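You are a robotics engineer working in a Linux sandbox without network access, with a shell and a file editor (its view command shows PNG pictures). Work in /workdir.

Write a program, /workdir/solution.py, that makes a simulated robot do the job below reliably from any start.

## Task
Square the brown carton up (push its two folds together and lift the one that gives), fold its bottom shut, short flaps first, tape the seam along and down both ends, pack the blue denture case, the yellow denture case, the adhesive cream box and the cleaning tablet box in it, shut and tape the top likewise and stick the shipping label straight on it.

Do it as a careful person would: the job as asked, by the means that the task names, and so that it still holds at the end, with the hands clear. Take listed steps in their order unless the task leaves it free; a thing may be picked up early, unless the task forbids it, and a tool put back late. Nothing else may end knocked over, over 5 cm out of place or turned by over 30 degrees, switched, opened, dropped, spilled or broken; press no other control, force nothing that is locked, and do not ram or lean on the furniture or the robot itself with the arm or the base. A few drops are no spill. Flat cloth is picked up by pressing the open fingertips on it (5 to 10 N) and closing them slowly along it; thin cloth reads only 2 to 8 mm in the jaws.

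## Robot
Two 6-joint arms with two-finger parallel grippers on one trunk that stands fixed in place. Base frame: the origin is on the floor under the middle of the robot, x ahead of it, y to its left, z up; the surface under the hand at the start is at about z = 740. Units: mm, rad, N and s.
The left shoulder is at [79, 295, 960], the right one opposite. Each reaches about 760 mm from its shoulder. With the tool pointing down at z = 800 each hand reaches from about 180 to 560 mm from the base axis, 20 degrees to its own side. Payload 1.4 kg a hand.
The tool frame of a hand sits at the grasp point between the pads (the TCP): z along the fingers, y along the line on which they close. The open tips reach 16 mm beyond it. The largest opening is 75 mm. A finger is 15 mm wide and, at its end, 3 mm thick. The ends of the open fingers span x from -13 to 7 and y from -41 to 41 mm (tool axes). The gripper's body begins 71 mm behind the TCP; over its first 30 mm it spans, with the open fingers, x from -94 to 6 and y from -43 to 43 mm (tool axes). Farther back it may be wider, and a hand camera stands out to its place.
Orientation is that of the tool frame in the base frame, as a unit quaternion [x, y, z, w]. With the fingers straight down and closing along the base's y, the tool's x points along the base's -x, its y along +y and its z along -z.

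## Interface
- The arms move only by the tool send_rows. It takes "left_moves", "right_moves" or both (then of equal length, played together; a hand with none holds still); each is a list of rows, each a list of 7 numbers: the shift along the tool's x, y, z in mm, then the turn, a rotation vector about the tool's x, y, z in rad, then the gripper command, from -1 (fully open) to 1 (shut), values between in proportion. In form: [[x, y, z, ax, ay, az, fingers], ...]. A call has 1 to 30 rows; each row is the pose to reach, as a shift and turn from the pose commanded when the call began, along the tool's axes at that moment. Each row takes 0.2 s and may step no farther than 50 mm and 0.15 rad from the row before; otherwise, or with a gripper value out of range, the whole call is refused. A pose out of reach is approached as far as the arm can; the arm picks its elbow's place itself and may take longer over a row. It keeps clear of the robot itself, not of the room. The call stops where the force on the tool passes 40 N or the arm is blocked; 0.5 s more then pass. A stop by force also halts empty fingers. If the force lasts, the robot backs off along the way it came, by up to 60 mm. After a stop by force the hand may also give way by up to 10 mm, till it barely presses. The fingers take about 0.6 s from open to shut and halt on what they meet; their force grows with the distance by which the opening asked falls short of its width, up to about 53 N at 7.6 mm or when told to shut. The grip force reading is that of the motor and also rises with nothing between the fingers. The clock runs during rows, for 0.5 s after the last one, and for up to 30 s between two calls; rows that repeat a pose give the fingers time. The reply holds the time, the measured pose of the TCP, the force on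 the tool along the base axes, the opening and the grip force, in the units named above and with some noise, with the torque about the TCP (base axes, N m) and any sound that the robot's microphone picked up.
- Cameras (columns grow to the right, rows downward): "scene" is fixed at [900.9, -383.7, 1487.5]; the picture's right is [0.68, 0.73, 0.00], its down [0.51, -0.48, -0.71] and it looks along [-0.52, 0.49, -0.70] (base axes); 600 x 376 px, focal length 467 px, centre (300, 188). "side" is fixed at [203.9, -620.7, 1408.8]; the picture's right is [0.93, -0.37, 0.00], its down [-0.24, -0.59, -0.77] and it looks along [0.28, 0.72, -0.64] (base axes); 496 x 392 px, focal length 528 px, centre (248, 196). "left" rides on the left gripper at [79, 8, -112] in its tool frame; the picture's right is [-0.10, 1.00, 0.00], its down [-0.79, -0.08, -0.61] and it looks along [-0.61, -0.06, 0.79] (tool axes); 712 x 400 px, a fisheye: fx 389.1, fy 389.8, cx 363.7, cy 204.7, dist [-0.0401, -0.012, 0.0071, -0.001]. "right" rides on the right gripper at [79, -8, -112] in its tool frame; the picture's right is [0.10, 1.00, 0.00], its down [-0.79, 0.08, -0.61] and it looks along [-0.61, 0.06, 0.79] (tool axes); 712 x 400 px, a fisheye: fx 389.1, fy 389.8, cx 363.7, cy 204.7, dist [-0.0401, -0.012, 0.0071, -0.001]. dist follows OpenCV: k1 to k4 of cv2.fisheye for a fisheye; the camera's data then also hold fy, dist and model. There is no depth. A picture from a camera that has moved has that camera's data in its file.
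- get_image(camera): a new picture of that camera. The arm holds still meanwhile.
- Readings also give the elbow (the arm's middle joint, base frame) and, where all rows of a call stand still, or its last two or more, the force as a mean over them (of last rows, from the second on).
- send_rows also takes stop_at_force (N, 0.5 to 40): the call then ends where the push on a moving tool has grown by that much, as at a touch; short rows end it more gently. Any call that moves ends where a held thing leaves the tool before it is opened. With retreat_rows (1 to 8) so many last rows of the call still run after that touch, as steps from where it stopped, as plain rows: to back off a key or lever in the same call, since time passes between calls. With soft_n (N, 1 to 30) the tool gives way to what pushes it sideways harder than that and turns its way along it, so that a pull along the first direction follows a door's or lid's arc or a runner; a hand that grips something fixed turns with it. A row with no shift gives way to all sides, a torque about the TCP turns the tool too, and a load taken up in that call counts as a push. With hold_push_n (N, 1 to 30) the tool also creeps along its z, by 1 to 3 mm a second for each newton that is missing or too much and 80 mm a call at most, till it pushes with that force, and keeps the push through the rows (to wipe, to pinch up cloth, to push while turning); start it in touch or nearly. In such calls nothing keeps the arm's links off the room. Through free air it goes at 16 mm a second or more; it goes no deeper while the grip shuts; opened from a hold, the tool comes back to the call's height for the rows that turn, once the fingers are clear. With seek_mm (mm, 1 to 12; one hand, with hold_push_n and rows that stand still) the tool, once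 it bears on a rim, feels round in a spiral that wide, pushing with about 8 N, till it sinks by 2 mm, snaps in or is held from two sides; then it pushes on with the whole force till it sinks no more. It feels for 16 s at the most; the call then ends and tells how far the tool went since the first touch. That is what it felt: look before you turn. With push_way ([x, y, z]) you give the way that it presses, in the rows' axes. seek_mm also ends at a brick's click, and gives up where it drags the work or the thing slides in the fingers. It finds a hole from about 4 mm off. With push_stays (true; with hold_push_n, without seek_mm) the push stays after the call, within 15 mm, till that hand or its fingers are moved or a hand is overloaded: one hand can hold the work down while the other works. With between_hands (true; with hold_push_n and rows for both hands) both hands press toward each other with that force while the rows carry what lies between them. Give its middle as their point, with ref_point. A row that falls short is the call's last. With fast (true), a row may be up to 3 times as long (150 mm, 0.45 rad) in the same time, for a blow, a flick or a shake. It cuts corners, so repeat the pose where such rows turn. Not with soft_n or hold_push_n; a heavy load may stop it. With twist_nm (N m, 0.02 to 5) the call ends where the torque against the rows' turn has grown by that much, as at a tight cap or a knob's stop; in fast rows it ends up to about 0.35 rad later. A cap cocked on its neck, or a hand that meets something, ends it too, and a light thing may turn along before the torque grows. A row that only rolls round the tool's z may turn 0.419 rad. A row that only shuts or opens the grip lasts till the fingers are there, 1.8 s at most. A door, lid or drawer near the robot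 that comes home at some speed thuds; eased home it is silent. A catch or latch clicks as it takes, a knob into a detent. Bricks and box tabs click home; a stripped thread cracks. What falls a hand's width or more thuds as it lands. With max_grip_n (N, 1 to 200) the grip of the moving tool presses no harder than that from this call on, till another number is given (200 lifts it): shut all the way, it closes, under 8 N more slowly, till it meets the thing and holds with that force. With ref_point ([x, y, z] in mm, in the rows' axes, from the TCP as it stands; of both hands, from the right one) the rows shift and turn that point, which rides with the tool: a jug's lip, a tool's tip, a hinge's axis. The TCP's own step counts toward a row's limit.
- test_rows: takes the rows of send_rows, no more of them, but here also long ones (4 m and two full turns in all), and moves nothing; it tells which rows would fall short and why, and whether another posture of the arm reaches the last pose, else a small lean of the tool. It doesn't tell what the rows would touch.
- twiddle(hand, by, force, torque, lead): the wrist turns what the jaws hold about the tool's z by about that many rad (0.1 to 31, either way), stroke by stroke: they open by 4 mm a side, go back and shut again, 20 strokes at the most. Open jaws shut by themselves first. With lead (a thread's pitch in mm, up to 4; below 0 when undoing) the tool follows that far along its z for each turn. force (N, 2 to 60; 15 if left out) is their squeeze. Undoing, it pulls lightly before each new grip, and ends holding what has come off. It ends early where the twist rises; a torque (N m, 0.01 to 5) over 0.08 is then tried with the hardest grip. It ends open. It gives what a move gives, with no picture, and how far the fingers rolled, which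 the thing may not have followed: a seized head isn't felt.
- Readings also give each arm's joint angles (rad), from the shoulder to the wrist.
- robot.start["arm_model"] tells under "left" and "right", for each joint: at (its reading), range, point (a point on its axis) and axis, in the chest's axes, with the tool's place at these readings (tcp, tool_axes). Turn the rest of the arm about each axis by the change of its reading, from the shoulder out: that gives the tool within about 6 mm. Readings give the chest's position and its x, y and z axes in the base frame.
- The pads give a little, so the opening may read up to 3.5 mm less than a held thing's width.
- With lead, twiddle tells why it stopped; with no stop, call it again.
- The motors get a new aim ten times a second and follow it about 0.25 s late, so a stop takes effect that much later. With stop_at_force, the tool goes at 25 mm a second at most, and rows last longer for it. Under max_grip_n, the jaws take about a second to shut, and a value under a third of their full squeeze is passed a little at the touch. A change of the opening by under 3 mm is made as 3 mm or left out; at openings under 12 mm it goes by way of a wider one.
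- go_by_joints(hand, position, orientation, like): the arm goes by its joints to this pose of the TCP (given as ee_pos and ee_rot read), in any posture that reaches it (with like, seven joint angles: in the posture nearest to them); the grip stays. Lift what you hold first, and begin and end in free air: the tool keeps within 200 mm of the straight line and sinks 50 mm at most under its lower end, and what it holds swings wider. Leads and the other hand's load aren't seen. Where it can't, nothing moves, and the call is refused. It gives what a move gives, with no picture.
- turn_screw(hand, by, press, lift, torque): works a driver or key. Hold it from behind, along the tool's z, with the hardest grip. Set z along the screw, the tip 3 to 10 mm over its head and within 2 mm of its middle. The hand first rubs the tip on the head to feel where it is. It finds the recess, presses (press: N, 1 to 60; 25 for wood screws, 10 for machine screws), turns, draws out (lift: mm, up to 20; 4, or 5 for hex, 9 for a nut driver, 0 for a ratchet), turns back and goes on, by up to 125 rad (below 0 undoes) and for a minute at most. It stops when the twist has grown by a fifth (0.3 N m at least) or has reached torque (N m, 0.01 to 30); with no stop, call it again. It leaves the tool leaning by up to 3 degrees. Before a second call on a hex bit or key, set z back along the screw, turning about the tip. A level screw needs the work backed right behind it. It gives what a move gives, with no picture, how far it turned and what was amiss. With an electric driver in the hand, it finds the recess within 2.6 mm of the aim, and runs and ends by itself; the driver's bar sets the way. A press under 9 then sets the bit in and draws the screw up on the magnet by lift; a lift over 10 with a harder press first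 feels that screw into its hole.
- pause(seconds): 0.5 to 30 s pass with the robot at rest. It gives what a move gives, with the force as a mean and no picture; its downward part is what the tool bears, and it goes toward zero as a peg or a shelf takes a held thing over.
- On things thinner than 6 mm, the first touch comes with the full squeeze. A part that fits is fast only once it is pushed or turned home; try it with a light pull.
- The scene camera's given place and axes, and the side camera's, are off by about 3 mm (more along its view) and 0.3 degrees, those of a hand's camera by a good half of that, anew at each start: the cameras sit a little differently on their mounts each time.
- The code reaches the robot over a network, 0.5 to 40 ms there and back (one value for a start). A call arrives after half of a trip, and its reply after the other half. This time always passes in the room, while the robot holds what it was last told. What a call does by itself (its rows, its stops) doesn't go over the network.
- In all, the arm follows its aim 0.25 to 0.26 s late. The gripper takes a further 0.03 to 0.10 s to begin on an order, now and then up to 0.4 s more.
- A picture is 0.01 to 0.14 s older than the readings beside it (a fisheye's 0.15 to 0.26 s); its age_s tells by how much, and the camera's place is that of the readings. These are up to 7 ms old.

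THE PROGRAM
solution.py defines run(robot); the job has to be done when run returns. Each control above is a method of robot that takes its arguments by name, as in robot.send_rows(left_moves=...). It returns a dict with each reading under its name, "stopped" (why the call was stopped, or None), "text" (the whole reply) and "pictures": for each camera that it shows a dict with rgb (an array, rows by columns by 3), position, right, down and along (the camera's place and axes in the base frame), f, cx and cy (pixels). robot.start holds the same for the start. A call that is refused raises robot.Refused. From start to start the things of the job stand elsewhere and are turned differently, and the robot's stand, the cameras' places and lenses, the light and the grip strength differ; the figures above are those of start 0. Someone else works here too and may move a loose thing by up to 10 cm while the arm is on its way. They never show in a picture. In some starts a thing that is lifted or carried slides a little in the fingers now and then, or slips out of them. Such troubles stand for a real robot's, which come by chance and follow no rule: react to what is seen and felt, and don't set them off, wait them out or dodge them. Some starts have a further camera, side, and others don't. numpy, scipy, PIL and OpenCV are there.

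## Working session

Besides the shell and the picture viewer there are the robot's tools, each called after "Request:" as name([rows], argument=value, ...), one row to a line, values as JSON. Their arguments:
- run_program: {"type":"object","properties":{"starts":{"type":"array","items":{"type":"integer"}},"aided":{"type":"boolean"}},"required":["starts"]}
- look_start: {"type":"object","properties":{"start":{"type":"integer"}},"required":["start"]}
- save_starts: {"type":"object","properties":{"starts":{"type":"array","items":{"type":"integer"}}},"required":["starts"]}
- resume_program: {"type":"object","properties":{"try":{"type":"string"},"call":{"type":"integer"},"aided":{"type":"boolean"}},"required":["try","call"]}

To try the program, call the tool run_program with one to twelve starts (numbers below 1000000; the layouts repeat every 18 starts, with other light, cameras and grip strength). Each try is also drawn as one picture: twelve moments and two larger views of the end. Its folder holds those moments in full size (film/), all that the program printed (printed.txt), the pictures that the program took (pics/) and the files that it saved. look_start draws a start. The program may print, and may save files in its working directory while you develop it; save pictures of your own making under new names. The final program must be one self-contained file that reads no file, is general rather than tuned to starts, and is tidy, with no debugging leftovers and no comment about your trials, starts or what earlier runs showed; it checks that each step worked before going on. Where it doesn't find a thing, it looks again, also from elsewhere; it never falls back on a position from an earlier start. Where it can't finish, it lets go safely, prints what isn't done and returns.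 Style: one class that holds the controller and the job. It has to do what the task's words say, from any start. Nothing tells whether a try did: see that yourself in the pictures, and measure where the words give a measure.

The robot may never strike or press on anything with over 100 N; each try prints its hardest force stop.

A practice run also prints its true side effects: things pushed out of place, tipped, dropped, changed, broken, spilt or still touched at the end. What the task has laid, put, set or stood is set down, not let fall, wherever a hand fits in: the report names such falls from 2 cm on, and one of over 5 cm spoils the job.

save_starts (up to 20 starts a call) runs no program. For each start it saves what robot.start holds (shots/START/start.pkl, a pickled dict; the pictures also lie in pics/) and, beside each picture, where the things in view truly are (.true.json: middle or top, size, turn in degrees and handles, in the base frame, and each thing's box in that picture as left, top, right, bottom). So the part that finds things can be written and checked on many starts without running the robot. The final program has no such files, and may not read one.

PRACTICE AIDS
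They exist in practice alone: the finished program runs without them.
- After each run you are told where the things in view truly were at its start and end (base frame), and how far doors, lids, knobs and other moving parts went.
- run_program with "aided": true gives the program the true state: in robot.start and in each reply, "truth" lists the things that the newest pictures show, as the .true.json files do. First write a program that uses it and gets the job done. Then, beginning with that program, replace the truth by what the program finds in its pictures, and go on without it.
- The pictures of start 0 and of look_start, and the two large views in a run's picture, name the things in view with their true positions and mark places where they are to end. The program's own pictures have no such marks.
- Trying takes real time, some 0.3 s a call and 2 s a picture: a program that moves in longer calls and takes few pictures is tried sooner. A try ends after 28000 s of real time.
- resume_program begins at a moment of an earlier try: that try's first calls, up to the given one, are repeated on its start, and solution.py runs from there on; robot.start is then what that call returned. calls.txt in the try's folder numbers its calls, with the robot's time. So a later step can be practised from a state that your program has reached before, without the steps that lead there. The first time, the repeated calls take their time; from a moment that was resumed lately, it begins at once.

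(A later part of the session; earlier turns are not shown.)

```bash
cd /workdir && cat f/00_head* f/05_things* f/10_see*
```

```text
"""Builds a flat carton, packs it, tapes it shut and labels it, with two soft arms.

Lengths are in mm, angles in degrees, forces in N. A pose is a pair of a place and axes, a box is a pose with half sizes.
The geometry takes any leading dimensions, so that whole paths, and many candidates for them, are worked out at once.
"""
import contextlib
import itertools

import cv2
import numpy as np
from scipy import ndimage
from scipy.spatial.transform import Rotation

rad, deg = np.radians, np.degrees
EX, EY, EZ = EYE = np.eye(3)
HANDS = ("left", "right")
SIDE = {"left": 1.0, "right": -1.0}
OTHER = {"left": "right", "right": "left"}
TABLE = 740.0

JOINT_LOW = np.array([-148, -88, 2, -88, 2, -118.0])
JOINT_HIGH = np.array([173, 118, 175, 88, 178, 118.0])
STIFFNESS = rad([80, 80, 80, 10, 10, 10])  # N m for each degree
MOST_TORQUE = np.array([5, 6, 5, 2.5, 2.5, 1.2])

# An arm's error: six joint offsets, its shift, its pitch, the wrist's softness, and its camera's shift and turn.
USUAL_ERROR = np.array([0, 0.6, 0, 1.0, 0, 0, 1, 0, 2, -0.8, 0.9, 0, 0, 0, 0, 0, 0])
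ERROR_SPREAD = np.array([0.4, 0.4, 0.4, 2.5, 2, 2.5, 2, 4, 1.5, 0.3, 0.2, 1.7, 1.7, 1.7, 0.17, 0.17, 0.17])

# Spheres (x, y, z, radius) in the tool's axes; a finger's y counts from its pad.
FINGER = np.array([(-3, 1.5, 14, 2), (5, 1.5, 14, 2), (-10, 3, 4, 3), (4, 3, 4, 3), (-19, 4, -6, 4), (3, 4, -6, 4), (-27, 6, -18, 6),
                   (1, 6, -18, 6), (-35, 8, -30, 8), (-1, 8, -30, 8), (-43, 14, -50, 14), (-7, 14, -50, 14), (-84, 14, -63, 12)])
PALM = np.array([(x, y, -77, 12) for x in (-83, -44, -5) for y in (-32, 0, 32)] + [(-44, 0, z, 31) for z in (-108, -132, -156, -180)]
                + [(x, 0, x / 7 - 134, 9) for x in range(-12, 70, 11)] + [(86, 0, -126, 21)])
TIP_SPHERES = 8
TIP, HEEL = np.array([0, 0, 16.0]), np.array([-5, 0, 16.0])
TRUNK = [(np.array(box[:3]), EYE, np.array(box[3:])) for box in (
    (0, 0, 825, 190, 440, 37), (0, 0, 1200, 40, 40, 400), (60, 300, 940, 61, 52, 85), (60, -300, 940, 61, 52, 85))]


def vec(*parts):
    return np.stack(np.broadcast_arrays(*parts), -1).astype(float)


def size(v):
    return np.linalg.norm(v, axis=-1)


def unit(v):
    return v / size(v)[..., None]


def times(amount, v):
    return np.asarray(amount)[..., None] * v


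def sin(angle):
    return np.sin(rad(angle))


def cos(angle):
    return np.cos(rad(angle))


def heading(v):
    return deg(np.arctan2(v[..., 1], v[..., 0]))


def wrap(angle, period=360):
    return (angle + period / 2) % period - period / 2


def turn(axis, angle):
    skew, angle = np.cross(EYE, np.asarray(axis)[..., None, :]), np.asarray(angle)[..., None, None]
    return EYE + sin(angle) * skew + (1 - cos(angle)) * (skew @ skew)


def spin(v):
    """The turn about v by its length."""
    return turn(v / (size(v)[..., None] + 1e-12), size(v))


def spun(axes):
    return deg(Rotation.from_matrix(axes.reshape(-1, 3, 3)).as_rotvec()).reshape(axes.shape[:-1])


def back(axes):
    return np.swapaxes(axes, -1, -2)


def apply(axes, v):
    return (axes @ np.asarray(v, float)[..., None])[..., 0]


def frame(z, y):
    z, y = np.broadcast_arrays(unit(z), y)
    y = unit(y - times((y * z).sum(-1), z))
    return np.stack([np.cross(y, z), y, z], -1)


def leaning(x, y, roll):
    """The tool pointing down, rolled about the vertical and then leant toward x and y."""
    return spin(vec(y, np.negative(x), 0)) @ turn(EZ, roll) @ frame(-EZ, EY)


def within(outer, inner):
    """A pose or box given in the axes of another pose."""
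    return (outer[0] + apply(outer[1], inner[0]), outer[1] @ inner[1], *inner[2:])


def inverse(pose):
    return -apply(back(pose[1]), pose[0]), back(pose[1])


def shifted(pose, by):
    return (pose[0] + by, *pose[1:])


def grown(box, by):
    return box[0], box[1], box[2] + by


def withdrawn(pose, by):
    """The tool drawn back along its fingers."""
    return pose[0] - times(by, pose[1][..., 2]), pose[1]


def tool_at(point, axes, spot=TIP):
    """The pose at which that spot of the tool lies on the point."""
    return point - apply(axes, spot), axes


def rows(path):
    """The path with as many places as axes, and at least one row."""
    shape = np.broadcast_shapes(path[0].shape[:-1], path[1].shape[:-2], (1,))
    return np.broadcast_to(path[0], shape + (3,)), np.broadcast_to(path[1], shape + (3, 3))


def row(path, index):
    places, axes = rows(path)
    return places[..., index, :], axes[..., index, :, :]


def joined(*paths):
    paths = [rows(path) for path in paths]
    lead = np.broadcast_shapes(*(path[0].shape[:-2] for path in paths))
    return tuple(np.concatenate([np.broadcast_to(path[k], lead + path[k].shape[-2 - k:]) for path in paths], -2 - k) for k in (0, 1))


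def least(*values):
    return np.min(np.broadcast_arrays(*values), 0)


def chain(hand, q):
    """The tool's pose, the axes behind joint 4, and the places of shoulder, elbow, joint 4 and wrist."""
    side = SIDE[hand]
    base = turn(EZ, -side * q[..., 0])
    points = [vec(60, 300 * side, 960) + 20 * base[..., 0]]
    for k, link in enumerate(((0, 0, 264), (-60, 0, 245), (0, 0, 74))):
        axes = base @ turn(EY, q[..., 1:k + 2].sum(-1))
        points.append(points[-1] + apply(axes, link))
    tool = axes @ turn(EX, side * (90 - q[..., 4])) @ turn(EZ, -side * q[..., 5])
    return (points[-1] + apply(tool, (44, 0, 166.3)), tool), axes, points


def solve(hand, pose):
    """The joint angles for a pose, with the elbow never quite straight, and how much farther the arm could stretch."""
    side, forearm, crook = SIDE[hand], np.hypot(245, 60), deg(np.arctan2(60, 245))
    wrist = pose[0] - apply(pose[1], (44, 0, 166.3)) - vec(60, 300 * side, 960)
    axes = turn(EZ, -heading(wrist)) @ pose[1]
    lean, swing = (heading(axes[..., ::-2, 2]) + 30) % 360 - 30, deg(np.arcsin(np.clip(-axes[..., 1, 2], -1, 1)))
    roll = heading((turn(EX, -swing) @ turn(EY, -lean) @ axes)[..., 0])
    reach = vec(wrist[..., 2] - 74 * cos(lean), size(wrist[..., :2]) - 20 - 74 * sin(lean))
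    bend = deg(np.arccos(np.clip((size(reach) ** 2 - 264 ** 2 - forearm ** 2) / (2 * 264 * forearm), -1, cos(10))))
    upper = heading(reach) - heading(vec(264 + forearm * cos(bend), forearm * sin(bend)))
    q = vec(-side * heading(wrist), upper, bend + crook, lean - upper - bend - crook, 90 - side * swing, -side * roll)
    return q, 264 + forearm - size(reach)


def jacobian(hand, q, spot):
    """For each joint, how a spot of the tool shifts (m) and turns for each rad."""
    tool, axes, (shoulder, elbow, fourth, wrist) = chain(hand, q)
    side, point = SIDE[hand], tool[0] + apply(tool[1], spot)
    joints = [(-side * EZ, vec(60, 300 * side, 0)), (axes[..., 1], shoulder), (axes[..., 1], elbow), (axes[..., 1], fourth),
              (-side * axes[..., 0], wrist), (-side * tool[1][..., 2], wrist)]
    return np.stack([np.concatenate(np.broadcast_arrays(np.cross(axis, point - at) / 1000, axis), -1) for axis, at in joints], -2)


def burden(q):
    """The torques of the arm's own weight."""
    lean, swing = q[..., 1:4].sum(-1), q[..., 4] - 90
    wrist = sin(lean) * (0.69 + 0.62 * cos(swing))
    elbow = wrist + 4.5 * sin(q[..., 1] + q[..., 2] - 14)
    return vec(0, elbow + 7.2 * sin(q[..., 1]), elbow, wrist, 0.62 * sin(swing) * cos(lean), 0)


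def friction(q, torque):
    """The joints' friction while they exert that torque besides bearing the arm."""
    return (0.38, 0.35, 0.3, 0.06, 0.06, 0.07) + abs(burden(q) - torque) * (0, 0.1, 0.1, 0.04, 0.12, 0)


def sag(q, error):
    """How far the links stand from where the motors read, by their offsets and their weight."""
    torque = burden(q)
    return error[:6] + np.where(np.arange(6) < 3, 0.03 * torque, error[10] * (0.37 * torque + 0.12 * np.tanh(torque / 0.05)))


def mounting(error):
    pivot, axes = vec(60, 0, 960), turn(EY, error[9])
    return pivot + error[6:9] - axes @ pivot, axes


def true_pose(hand, q, error):
    return within(mounting(error), chain(hand, q + sag(q, error))[0])


def arm_error(hand, home, shares=0):
    """The error that is off the usual one by those shares of its spread. Its shift counts at the tool, in the home posture."""
    error = USUAL_ERROR + ERROR_SPREAD * shares
    error[6:9] += error[6:9] + chain(hand, home)[0][0] - true_pose(hand, home, error)[0]
    return error


def motor_angles(hand, pose, error):
    """What the motors read at a true pose, and the margin to the nearest limit."""
    q, spare = solve(hand, within(inverse(mounting(error)), pose))
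    q = q - sag(q - error[:6], error)
    return q, np.minimum(np.minimum(q - JOINT_LOW, JOINT_HIGH - q).min(-1), spare / 2)


def box_gap(spheres, box):
    """For each pose and sphere, its distance from the box."""
    x, y, z = np.moveaxis(abs((spheres[0] - np.asarray(box[0])[..., None, :]) @ box[1]) - box[2], -1, 0)
    return np.sqrt(sum(np.maximum(out, 0) ** 2 for out in (x, y, z))) + np.maximum(np.maximum(x, y), z).clip(max=0) - spheres[1]


def sphere_gap(one, other):
    here, there = np.float32(one[0]), np.float32(back(other[0]))
    square = -2 * here @ there + (here ** 2).sum(-1, keepdims=True) + (there ** 2).sum(-2, keepdims=True)
    return ((np.sqrt(abs(square)) - np.float32(other[1])).min(-1) - one[1]).min(-1)


def all_of(spheres):
    """The spheres of a whole path as one set."""
    return spheres[0].reshape(1, -1, 3), np.resize(spheres[1], spheres[0].size // 3)


def search(score, *bounds, rounds=8, crowd=96, rival=-np.inf):
    """The parameters within the bounds that score highest, and that score; it gives up when far behind a rival score.
    score gets a column of values for each parameter."""
    low, high = np.array(bounds, float).T
    chance = np.random.default_rng(0)
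    tried = chance.uniform(low, high, (4 * crowd, len(low)))
    scores, bests = np.concatenate([score(*part.T[..., None]) for part in np.split(tried, 4)]), []
    for done in range(3 * rounds):
        bests.append(scores.max())
        if bests[-1] < rival - 110 / (done + 1) or done >= rounds and bests[-1] < bests[-4:][0] + 0.4:
            break
        top = np.argsort(-scores)[:crowd // 6]
        tried, scores = tried[top], scores[top]
        parents = tried[chance.integers(len(top), size=crowd) ** 2 // len(top)]
        spread = (0.7 * tried.std(0) + 0.02 * (high - low)) * chance.uniform(0.1, 1, (crowd, 1))
        new = np.clip(parents + spread * chance.normal(size=parents.shape), low, high)
        tried, scores = np.vstack([tried, new]), np.r_[scores, score(*new.T[..., None])]
    return tried[scores.argmax()], scores.max()


FACINGS = (0, 90, 180, 270)


def hinge(facing, angle):
    """The hinge of the upper flap on the wall that faces that way, folded in by the angle: x out of the flap, z to its rim."""
    return within((0, turn(EZ, facing)), (vec(70, 0, 48) if facing % 180 else vec(95, 0, 44.5), turn(EY, np.negative(angle))))


def flap(carton, facing, angle):
    return within(within(carton, hinge(facing, angle)), (vec(0, 0, 35), EYE, vec(1.75, 95 if facing % 180 else 67, 35)))


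def on_flap(carton, facing, angle, along, out):
    return within(within(carton, hinge(facing, angle)), (vec(3, along, out), EYE))[0]


def flap_grip(carton, facing, angle, slant, along, out=52, side=-1):
    """The jaws round a flap, the fingers slanting along its hinge. side tells which way round they are."""
    return within(within(carton, hinge(facing, angle)), (vec(0, along, out), frame(vec(0, sin(slant), -cos(slant)), times(np.sign(side), EX))))


def holder_skew(carton):
    """How far the right hand, holding the seam shut, turns from square across it to suit its wrist."""
    (x, y, z), yaw = np.moveaxis(carton[0], -1, 0), heading(carton[1][..., 0])
    return np.clip(np.clip(yaw, 4 + y / 11, 151 - 0.16 * x - 0.07 * z - ((y - 70) / 42) ** 2) - yaw, -10, 20)


def across_seam(carton, along, out=0, up=0, lean=38):
    """The right hand's fingers lying across the seam, or drawn out from there. They roll a little where the wrist is at its limit."""
    heel, axes = within(within(carton, level(along, 0, holder_skew(carton), 46)), (vec(0, 16 - out, up), frame(vec(0, sin(lean), -cos(lean)), EX)))
    excess = np.clip(solve("right", tool_at(heel, axes))[0][..., 5] - 107, 0, lean / 2 - 11)
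    return tool_at(heel, axes @ turn(EZ, -excess), HEEL)


def body(carton, above=48):
    """The standing carton's box from the table up to that height over its middle."""
    below = carton[0][..., 2].max() - TABLE
    return within(carton, (vec(0, 0, (above - below) / 2), EYE, vec(97, 72, (above + below) / 2)))


# The tape gun's axes: x toward its roller, y toward its roll, z up as it lies.
ROLLER = vec(142, -47, 0)
GUN_WEIGHT = 4.7
GUN_SPHERES = np.array([(x, -15, 0, 18) for x in (-140, -112, -84, -56)] + [(35, 12, 0, 56), (-20, -15, -10, 22), (95, -30, -22, 12), (125, -25, 0, 14)]
                       + [(142, -47, z, 13) for z in (-17, 0, 17)])
DROOPED_ROLLER = np.array([(120, -25, -60, 14), (132, -47, -75, 13)])

# The roller's way over the carton: along, up, the gun's slope, and its push along and up.
SEAM = {"near end": [(-135, 70, 82, 0, 0), (-122, 12, 82, 0, 0), (-111, 12, 82, 0, 0), (-110, 12, 82, 4.5, 0), (-110, 42, 88, 4.5, 0)],
        "near top": [(-111, 42, 88, 0, 0), (-118, 48, 88, 0, 0), (-112, 73, 88, 0, 0), (-86, 73, 88, 0, 0), (-84, 64, 88, 0, 0), (-84, 63, 88, 0, -5), (-40, 63, 85, 0, -5)],
        "top": [(86, 63, 42, 0, -6), (86, 64, 42, 0, 0)],
        "far end": [(97, 71, 40, 0, 0), (121, 64, 36, 0, 0), (121, 40, 36, 0, 0), (111, 38, 36, 0, 0), (110, 38, 36, -4.5, 0), (110, 12, 36, -4.5, 0)],
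        "cut": [(112, 12, 62, -4, 0)]}


def gun_grip(facing):
    """The jaws round the gun's handle, with the hand's camera toward the roller (1) or away from it (-1)."""
    return vec(-54 + 10 * facing, -16.5, -4 - 3 * facing), frame(-EZ, -facing * EY)


def gun_on(carton, along, up, slope, swing):
    """The gun with its roller at that place in the plane of the seam. Toward the ends it is swung out of that plane, to ease the arm."""
    return within(carton, tool_at(vec(along, 0, up), turn(EZ, swing * along / 110) @ frame(EY, vec(-sin(slope), 0, cos(slope))), ROLLER))


GOODS = {"blue denture case": vec(78, 58, 36), "yellow denture case": vec(78, 58, 36), "cleaning tablet box": vec(70, 45, 34),
         "adhesive cream box": vec(105, 30, 24)}
# Where each lies in the carton: along, across, the height under it, its turn, and its play lengthwise.
SLOTS = dict(zip(GOODS, ((53, 0, -42, 90, 20), (-28, -29, -42, 0, 5), (-28, 34, -42, 0, 5), (-17, 0, -6, 90, 5))))
LOOSE_GRIP = (26, 62, 16, 26)
SPREAD = -15
CORNERS = vec(*np.meshgrid((-1, 1), (-1, 1), (-1, 1), indexing="ij")).reshape(8, 3)
BULKS = {None: np.zeros((0, 4)), "gun": np.vstack([GUN_SPHERES, DROOPED_ROLLER]),
         **{name: np.c_[CORNERS * (whole / 2 - 8), np.full(8, 12)] for name, whole in GOODS.items()}}


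def spheres_at(path, spheres):
    return path[0][..., None, :] + spheres[:, :3] @ back(path[1]), spheres[:, 3]


def walls(carton):
    """The open carton's sides and flaps."""
    return [box for facing in FACINGS for box in (
        within(within(carton, hinge(facing, 0)), (vec(1, 0, -48), EYE, vec(2, 97 if facing % 180 else 72, 48))), flap(carton, facing, SPREAD * (facing % 180 > 0)))]


def resting(place, axes, half):
    """A tilted box with its lowest corner at the place's height."""
    return place + times(apply(np.abs(axes), half)[..., 2], EZ), axes


def label_grip(label, pitch, yaw, side, back=0):
    """The jaws above and below the label's near end. The label's x points to its far end."""
    return within(label, tool_at(vec(-41 - back, 0, 0), turn(EY, pitch) @ turn(EZ, yaw) @ frame(EX, times(np.sign(side), EZ))))


# What stands round the work, in the axes of the bench: the room's wall, its door's lever and the leaflet on its easel.
FURNITURE = {"wall": (vec(0, 898, 400), EYE, vec(2000, 500, 1000)), "lever": (vec(-355, 385, 281), EYE, vec(80, 28, 18)),
             "leaflet": within((vec(329, 75, 133), turn(EY, 35)), (vec(100, 0, 0), EYE, vec(108, 216, 168)))}
BENCH_EDGE = -165
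# The edges of the bench and of the mat on it: their ends, and the direction across them.
BENCH_RIMS = [(np.linspace(*ends, 30), across) for *ends, across in (
    ((-165, -410, 0), (-165, -10, 0), EX), ((-165, 0, 0), (-165, 400, 0), EX), ((-160, -420, 0), (440, -420, 0), EY),
    ((-160, 405, 0), (340, 405, 0), EY), ((447, -410, 0), (447, -140, 0), EX))]


def level(x, y, yaw, z=TABLE):
    return vec(x, y, z), turn(EZ, yaw)


def placing(pose):
    return vec(*pose[0][:2], heading(pose[1][:, 0]))


def apart(one, other):
    """How far two poses differ, in mm and degrees together."""
    return np.hypot(size(one[0] - other[0]), 2 * size(spun(one[1] @ back(other[1]))))


def between(first, last, share):
    return first[0] + times(share, last[0] - first[0]), spin(times(share, spun(last[1] @ back(first[1])))) @ first[1]


def outline(path, half, count=5):
    """Points along the edges of a box that goes along the path."""
    points = np.array([point for point in itertools.product(np.linspace(-1, 1, count), repeat=3) if sorted(np.abs(point))[1] == 1])
    return spheres_at(rows(path), np.c_[points * half, np.zeros(len(points))])


def clearance(spheres, boxes):
    return least(*(box_gap(spheres, box).min((-1, -2)) for box in boxes))


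def box_room(path, half, boxes):
    """How far a box that goes along the path stays from those boxes."""
    corners = np.hstack([outline(box[:2], box[2], 2)[0] for box in boxes]), 0
    return least(clearance(outline(path, half, 7), boxes), clearance(corners, [(*path, half)]))


def panels(carton, shear=0, upper=(0, 0, 0, 0), lower=(0, 0, 0, 0)):
    """The walls and flaps of a carton that is out of square by the shear, with the flaps folded in by those angles."""
    boxes = []
    for facing, *angles in zip(FACINGS, upper, lower):
        long = facing % 180 > 0
        wall = within(carton, (turn(EZ, facing + shear * long)[..., 0] * (70 if long else 95), turn(EZ, facing + shear * (not long))))
        boxes.append(within(wall, (vec(1.75, 0, 0), EYE, vec(1.75, 95 if long else 70, 48))))
        for end, angle in zip((1, -1), angles):
            crease = within(wall, (vec(0, 0, end * (48 if long else 44.5)), turn(EY, -end * np.asarray(angle))))
            boxes.append(within(crease, (vec(1.75, 0, 35 * end), EYE, vec(1.75, 95 if long else 64, 35))))
    return boxes


def lying(flat, angle):
    """The carton on a long wall, with its bottom toward the robot, opened by the angle from where it lay flat."""
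    return within(flat, (vec(0, 70 - 70 * cos(angle), 3.5 + 70 * sin(angle)), frame(-EX, EZ)))


def flat_under(x, y, yaw, angle=2):
    """Where the carton lay flat, from where its middle is."""
    return within(level(x, y, yaw), (vec(0, 70 * cos(angle) - 70, 0), EYE))


def flat_panels(x, y, yaw, angle=2):
    return panels(lying(flat_under(x, y, yaw, angle), angle), angle - 90)


# For squaring: the corner of each hand that lies in its fold, and the jaws' opening.
FOLD_SPOT = {"left": vec(7, -3, 16), "right": vec(7, -13, 16)}
FOLD_JAWS = {"left": 0, "right": 26}


def at_fold(flat, hand, along, lean, angle=2, slide=0, out=0, up=0):
    """The hand at its fold, or that far out of it and over it, when the carton has opened by the angle."""
    if hand == "left":
        point, lean = vec(along, 165 - slide + out + 0 * angle, 3.2 + up), (lean[0], lean[1] - least(slide / 6, 20))
    else:
        point = vec(along, -25 - 140 * cos(angle) - slide - out, 4.4 + 140 * sin(angle) + up)
    return within(flat, tool_at(point, turn(EX, lean[1]) @ leaning(lean[0], 0, 0), FOLD_SPOT[hand]))


# The boxes that bear each thing's colour, and the height at which it lies.
CASE = [(np.zeros(3), EYE, vec(*half, 18)) for half in ((39, 19), (35.5, 25.5), (29, 29))]
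SHAPES = {"gun": ([(vec(x, -16.5, 0), EYE, vec(16.2, 10.3, 15.5)) for x in (-137, -104.5, -72, -39.5)]
                  + [(vec(35, 9.5, 25), turn(EZ, yaw), vec(34, 14, 1)) for yaw in (0, 45, 90, 135)], 29),
          "tape": ([(ROLLER - 6 * EX, EYE, vec(16, 9, 24))], 29), "label": ([(np.zeros(3), EYE, vec(57, 38, 0.3))], 75),
          "blue denture case": (CASE, 18), "yellow denture case": (CASE, 18),
          "cleaning tablet box": ([(np.zeros(3), EYE, vec(35, 22.5, 17))], 17), "adhesive cream box": ([(11.5 * EZ, EYE, vec(52.5, 15, 0.5))], 12)}
# The boxes that the arms keep clear of. The label's first is its feeder.
HULLS = {"gun": [(vec(-87, -16, 0), EYE, vec(67, 12, 18)), (vec(35, 10, 0), EYE, vec(53, 53, 29)), (vec(115, -35, 0), EYE, vec(40, 25, 29))],
         "label": [(vec(26, 0, -37), EYE, vec(59, 60, 38)), *SHAPES["label"][0]], **{name: [(np.zeros(3), EYE, whole / 2)] for name, whole in GOODS.items()}}


def shape(name, pose):
    return [within(pose, box) for box in SHAPES[name][0]]


# Colours as ranges: the least and most hue, the least and most saturation, the least brightness, and their worth.
WHITE, STICKER = (-99, 399, -1, 0.16, 2.1, 1), (-99, 399, -1, 0.2, 1.5, 0)
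COLOURS = {"carton": [(20, 46, 0.25, 0.5, 0.2, 1), (20, 60, 0.4, 2, 0.2, 0)], "gun": [(-15, 14, 0.42, 2, 0.3, 1)], "label": [WHITE],
           "blue denture case": [(195, 230, 0.36, 2, 0.3, 1), (198, 228, 0.15, 2, 1.5, 1), STICKER],
           "yellow denture case": [(34, 62, 0.52, 2, 0.5, 1), (30, 62, 0.8, 2, 0.4, 1), (44, 66, 0.22, 2, 2.2, 1), STICKER],
           "cleaning tablet box": [(236, 330, 0.11, 2, 0.2, 1)], "adhesive cream box": [WHITE, (110, 185, 0.12, 2, 1, 1)],
           "tape": [(15, 44, 0.55, 2, 0.7, 1), (10, 44, 0.1, 2, 1.9, 1)]}
CARD = vec(2.36, 2, 1.5)
FAINT, GLIMPSED, SEEN, WELL_SEEN = 0.4, 0.55, 0.7, 0.85
# A finger's and the palm's corners, as the hand's own camera sees them.
FINGER_RIM = np.array([(x, y, z) for x, z, thick in ((7, 16, 3), (-5, 16, 3), (7, -45, 26), (7, -62, 26), (-55, -42, 26), (-97, -56, 26)) for y in (-1, thick)])
PALM_RIM = np.array([(x, y, z) for x in (-97, 6) for y in range(-45, 46, 10) for z in (-64, -88)])
LENS = vec(79, 0, -112)


def aimed(target, far, axes, off=25):
    """The tool's pose at which its camera has the target that far away, and that far off the fingers' line."""
    return tool_at(target, axes, LENS + times(far, vec(-sin(off), 0, cos(off))))


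def camera_pose(picture):
    return vec(*picture["position"]), vec(*(picture[axis] for axis in ("right", "down", "along")))


def sharpened(rgb):
    """The picture with each pixel on the light or the dark side of an edge, not between."""
    rgb = np.float32(cv2.GaussianBlur(rgb, (0, 0), 0.8))
    light, dark = cv2.dilate(rgb, None), cv2.erode(rgb, None)
    return np.uint8(np.where((2 * rgb - light - dark).sum(-1, keepdims=True) > 0, light, dark))


def view_of(camera, picture):
    rgb = np.asarray(picture["rgb"])
    return dict(camera=camera, rgb=rgb, planes=cv2.split(sharpened(rgb)), clear=np.ones(rgb.shape[:2], np.uint8), pose=camera_pose(picture),
                focal=vec(picture["f"], picture.get("fy", picture["f"])), centre=vec(picture["cx"], picture["cy"]), bend=picture.get("dist"))


def to_pixels(view, points):
    local = (points - view["pose"][0]) @ view["pose"][1]
    off = size(local[..., :2]) + 1e-9
    angle = np.minimum(np.arctan2(off, local[..., 2]), 1.5)
    out = np.tan(angle) if view["bend"] is None else angle * np.polyval([*view["bend"][::-1], 1], angle ** 2)
    return view["centre"] + view["focal"] * times(out / off, local[..., :2])


def to_rays(view, pixels):
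    """The pixels' directions in the camera's axes."""
    flat = (pixels - view["centre"]) / view["focal"]
    out = size(flat) + 1e-9
    angle = np.arctan(out)
    for _ in range(0 if view["bend"] is None else 6):
        angle = out / np.polyval([*view["bend"][::-1], 1], angle ** 2)
    return np.concatenate([times(np.sin(angle) / out, flat), np.cos(angle)[..., None]], -1)


def sample(image, pixels):
    return ndimage.map_coordinates(image, [pixels[..., 1], pixels[..., 0]], np.float32, order=1)


def colour(view, pixels):
    return np.stack([sample(plane, pixels) for plane in view["planes"]], -1)


def cover_hull(view, points):
    hull = cv2.convexHull(to_pixels(view, points).astype(np.int32))
    cv2.polylines(cv2.fillConvexPoly(view["clear"], hull, 0), [hull], True, 0, 9)


def cover_spheres(view, centres, radii):
    radii = view["focal"][0] * 1.1 * np.minimum(radii / size(centres - view["pose"][0]), 1)
    for centre, radius in zip(to_pixels(view, centres).astype(int).tolist(), radii):
        cv2.circle(view["clear"], centre, int(radius), 0, -1)


def likeness(rgb, name):
    """From -1 to 1, how much these colours, in shares of grey, are that thing's."""
    hue, saturation, brightness = np.moveaxis(cv2.cvtColor(np.float32(rgb).reshape(1, -1, 3), cv2.COLOR_RGB2HSV).reshape(rgb.shape), -1, 0)
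    hue = (hue + 40) % 360 - 40
    return np.max([least((hue - first) / 4, (last - hue) / 4, (saturation - pale) / 0.04, (deep - saturation) / 0.04, (brightness / dark - 1) / 0.15, worth)
                   for first, last, pale, deep, dark, worth in COLOURS[name]], 0).clip(-1)


def entry(eye, rays, box):
    """At which share of each ray the box begins."""
    start, half = (np.float32(v)[..., None] for v in (apply(back(box[1]), eye - box[0]), box[2]))
    pace = 1 / (np.float32(back(box[1])) @ np.float32(rays.T) + 1e-9)
    middle, depth = -start * pace, half * abs(pace)
    near, far = np.moveaxis(middle - depth, -2, 0), np.moveaxis(middle + depth, -2, 0)
    first, last = np.maximum(np.maximum(*near[:2]), near[2]), np.minimum(np.minimum(*far[:2]), far[2])
    return np.where((first < last) & (first > 0), first, np.inf)


def meeting(eye, rays, boxes):
    return least(*(entry(eye, rays, box) for box in boxes)) < np.inf


def matches(views):
    """Rows of two views' numbers and a ray of each toward what seems the same spot."""
    sift, seen, found = cv2.SIFT_create(1000, contrastThreshold=0.02), [], []
    for i, view in enumerate(views):
        keys, marks = sift.detectAndCompute(cv2.cvtColor(view["rgb"], cv2.COLOR_RGB2GRAY), cv2.erode(view["clear"], np.ones((7, 7))))
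        if len(keys) > 9:
            marks, rays = np.sqrt(marks / marks.sum(1, keepdims=True)), to_rays(view, np.array([key.pt for key in keys]) - 0.25)
            for j, other_marks, other_rays in seen:
                unlike = 1 - marks @ other_marks.T
                best, two = unlike.argmin(1), np.partition(unlike, 1, 1)[:, :2]
                sure = (unlike.argmin(0)[best] == np.arange(len(marks))) & (two[:, 0] < 0.64 * two[:, 1])
                found.append(np.c_[np.full((len(rays), 2), (i, j)), rays, other_rays[best]][sure][::sure.sum() // 60 + 1])
            seen.append((i, marks, rays))
    return np.vstack(found)


def crossing(eyes, axes, pairs):
    """By how many pixels the paired rays miss each other, and whether they meet at a likely place."""
    i, j = pairs[:, :2].T.astype(int)
    one, other, base = np.einsum("nij,nj->ni", axes[i], pairs[:, 2:5]), np.einsum("nij,nj->ni", axes[j], pairs[:, 5:]), eyes[j] - eyes[i]
    normal = np.cross(one, other)
    square = (normal ** 2).sum(1) + 1e-9
    far = np.array([(np.cross(base, ray) * normal).sum(1) / square for ray in (other, one)])
    return 390 * (normal * base).sum(1) / np.sqrt(square) / (np.hypot(*far) + 1e-9), (far > 80).all(0) & (far < 1200).all(0) & (square > 0.01)
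```

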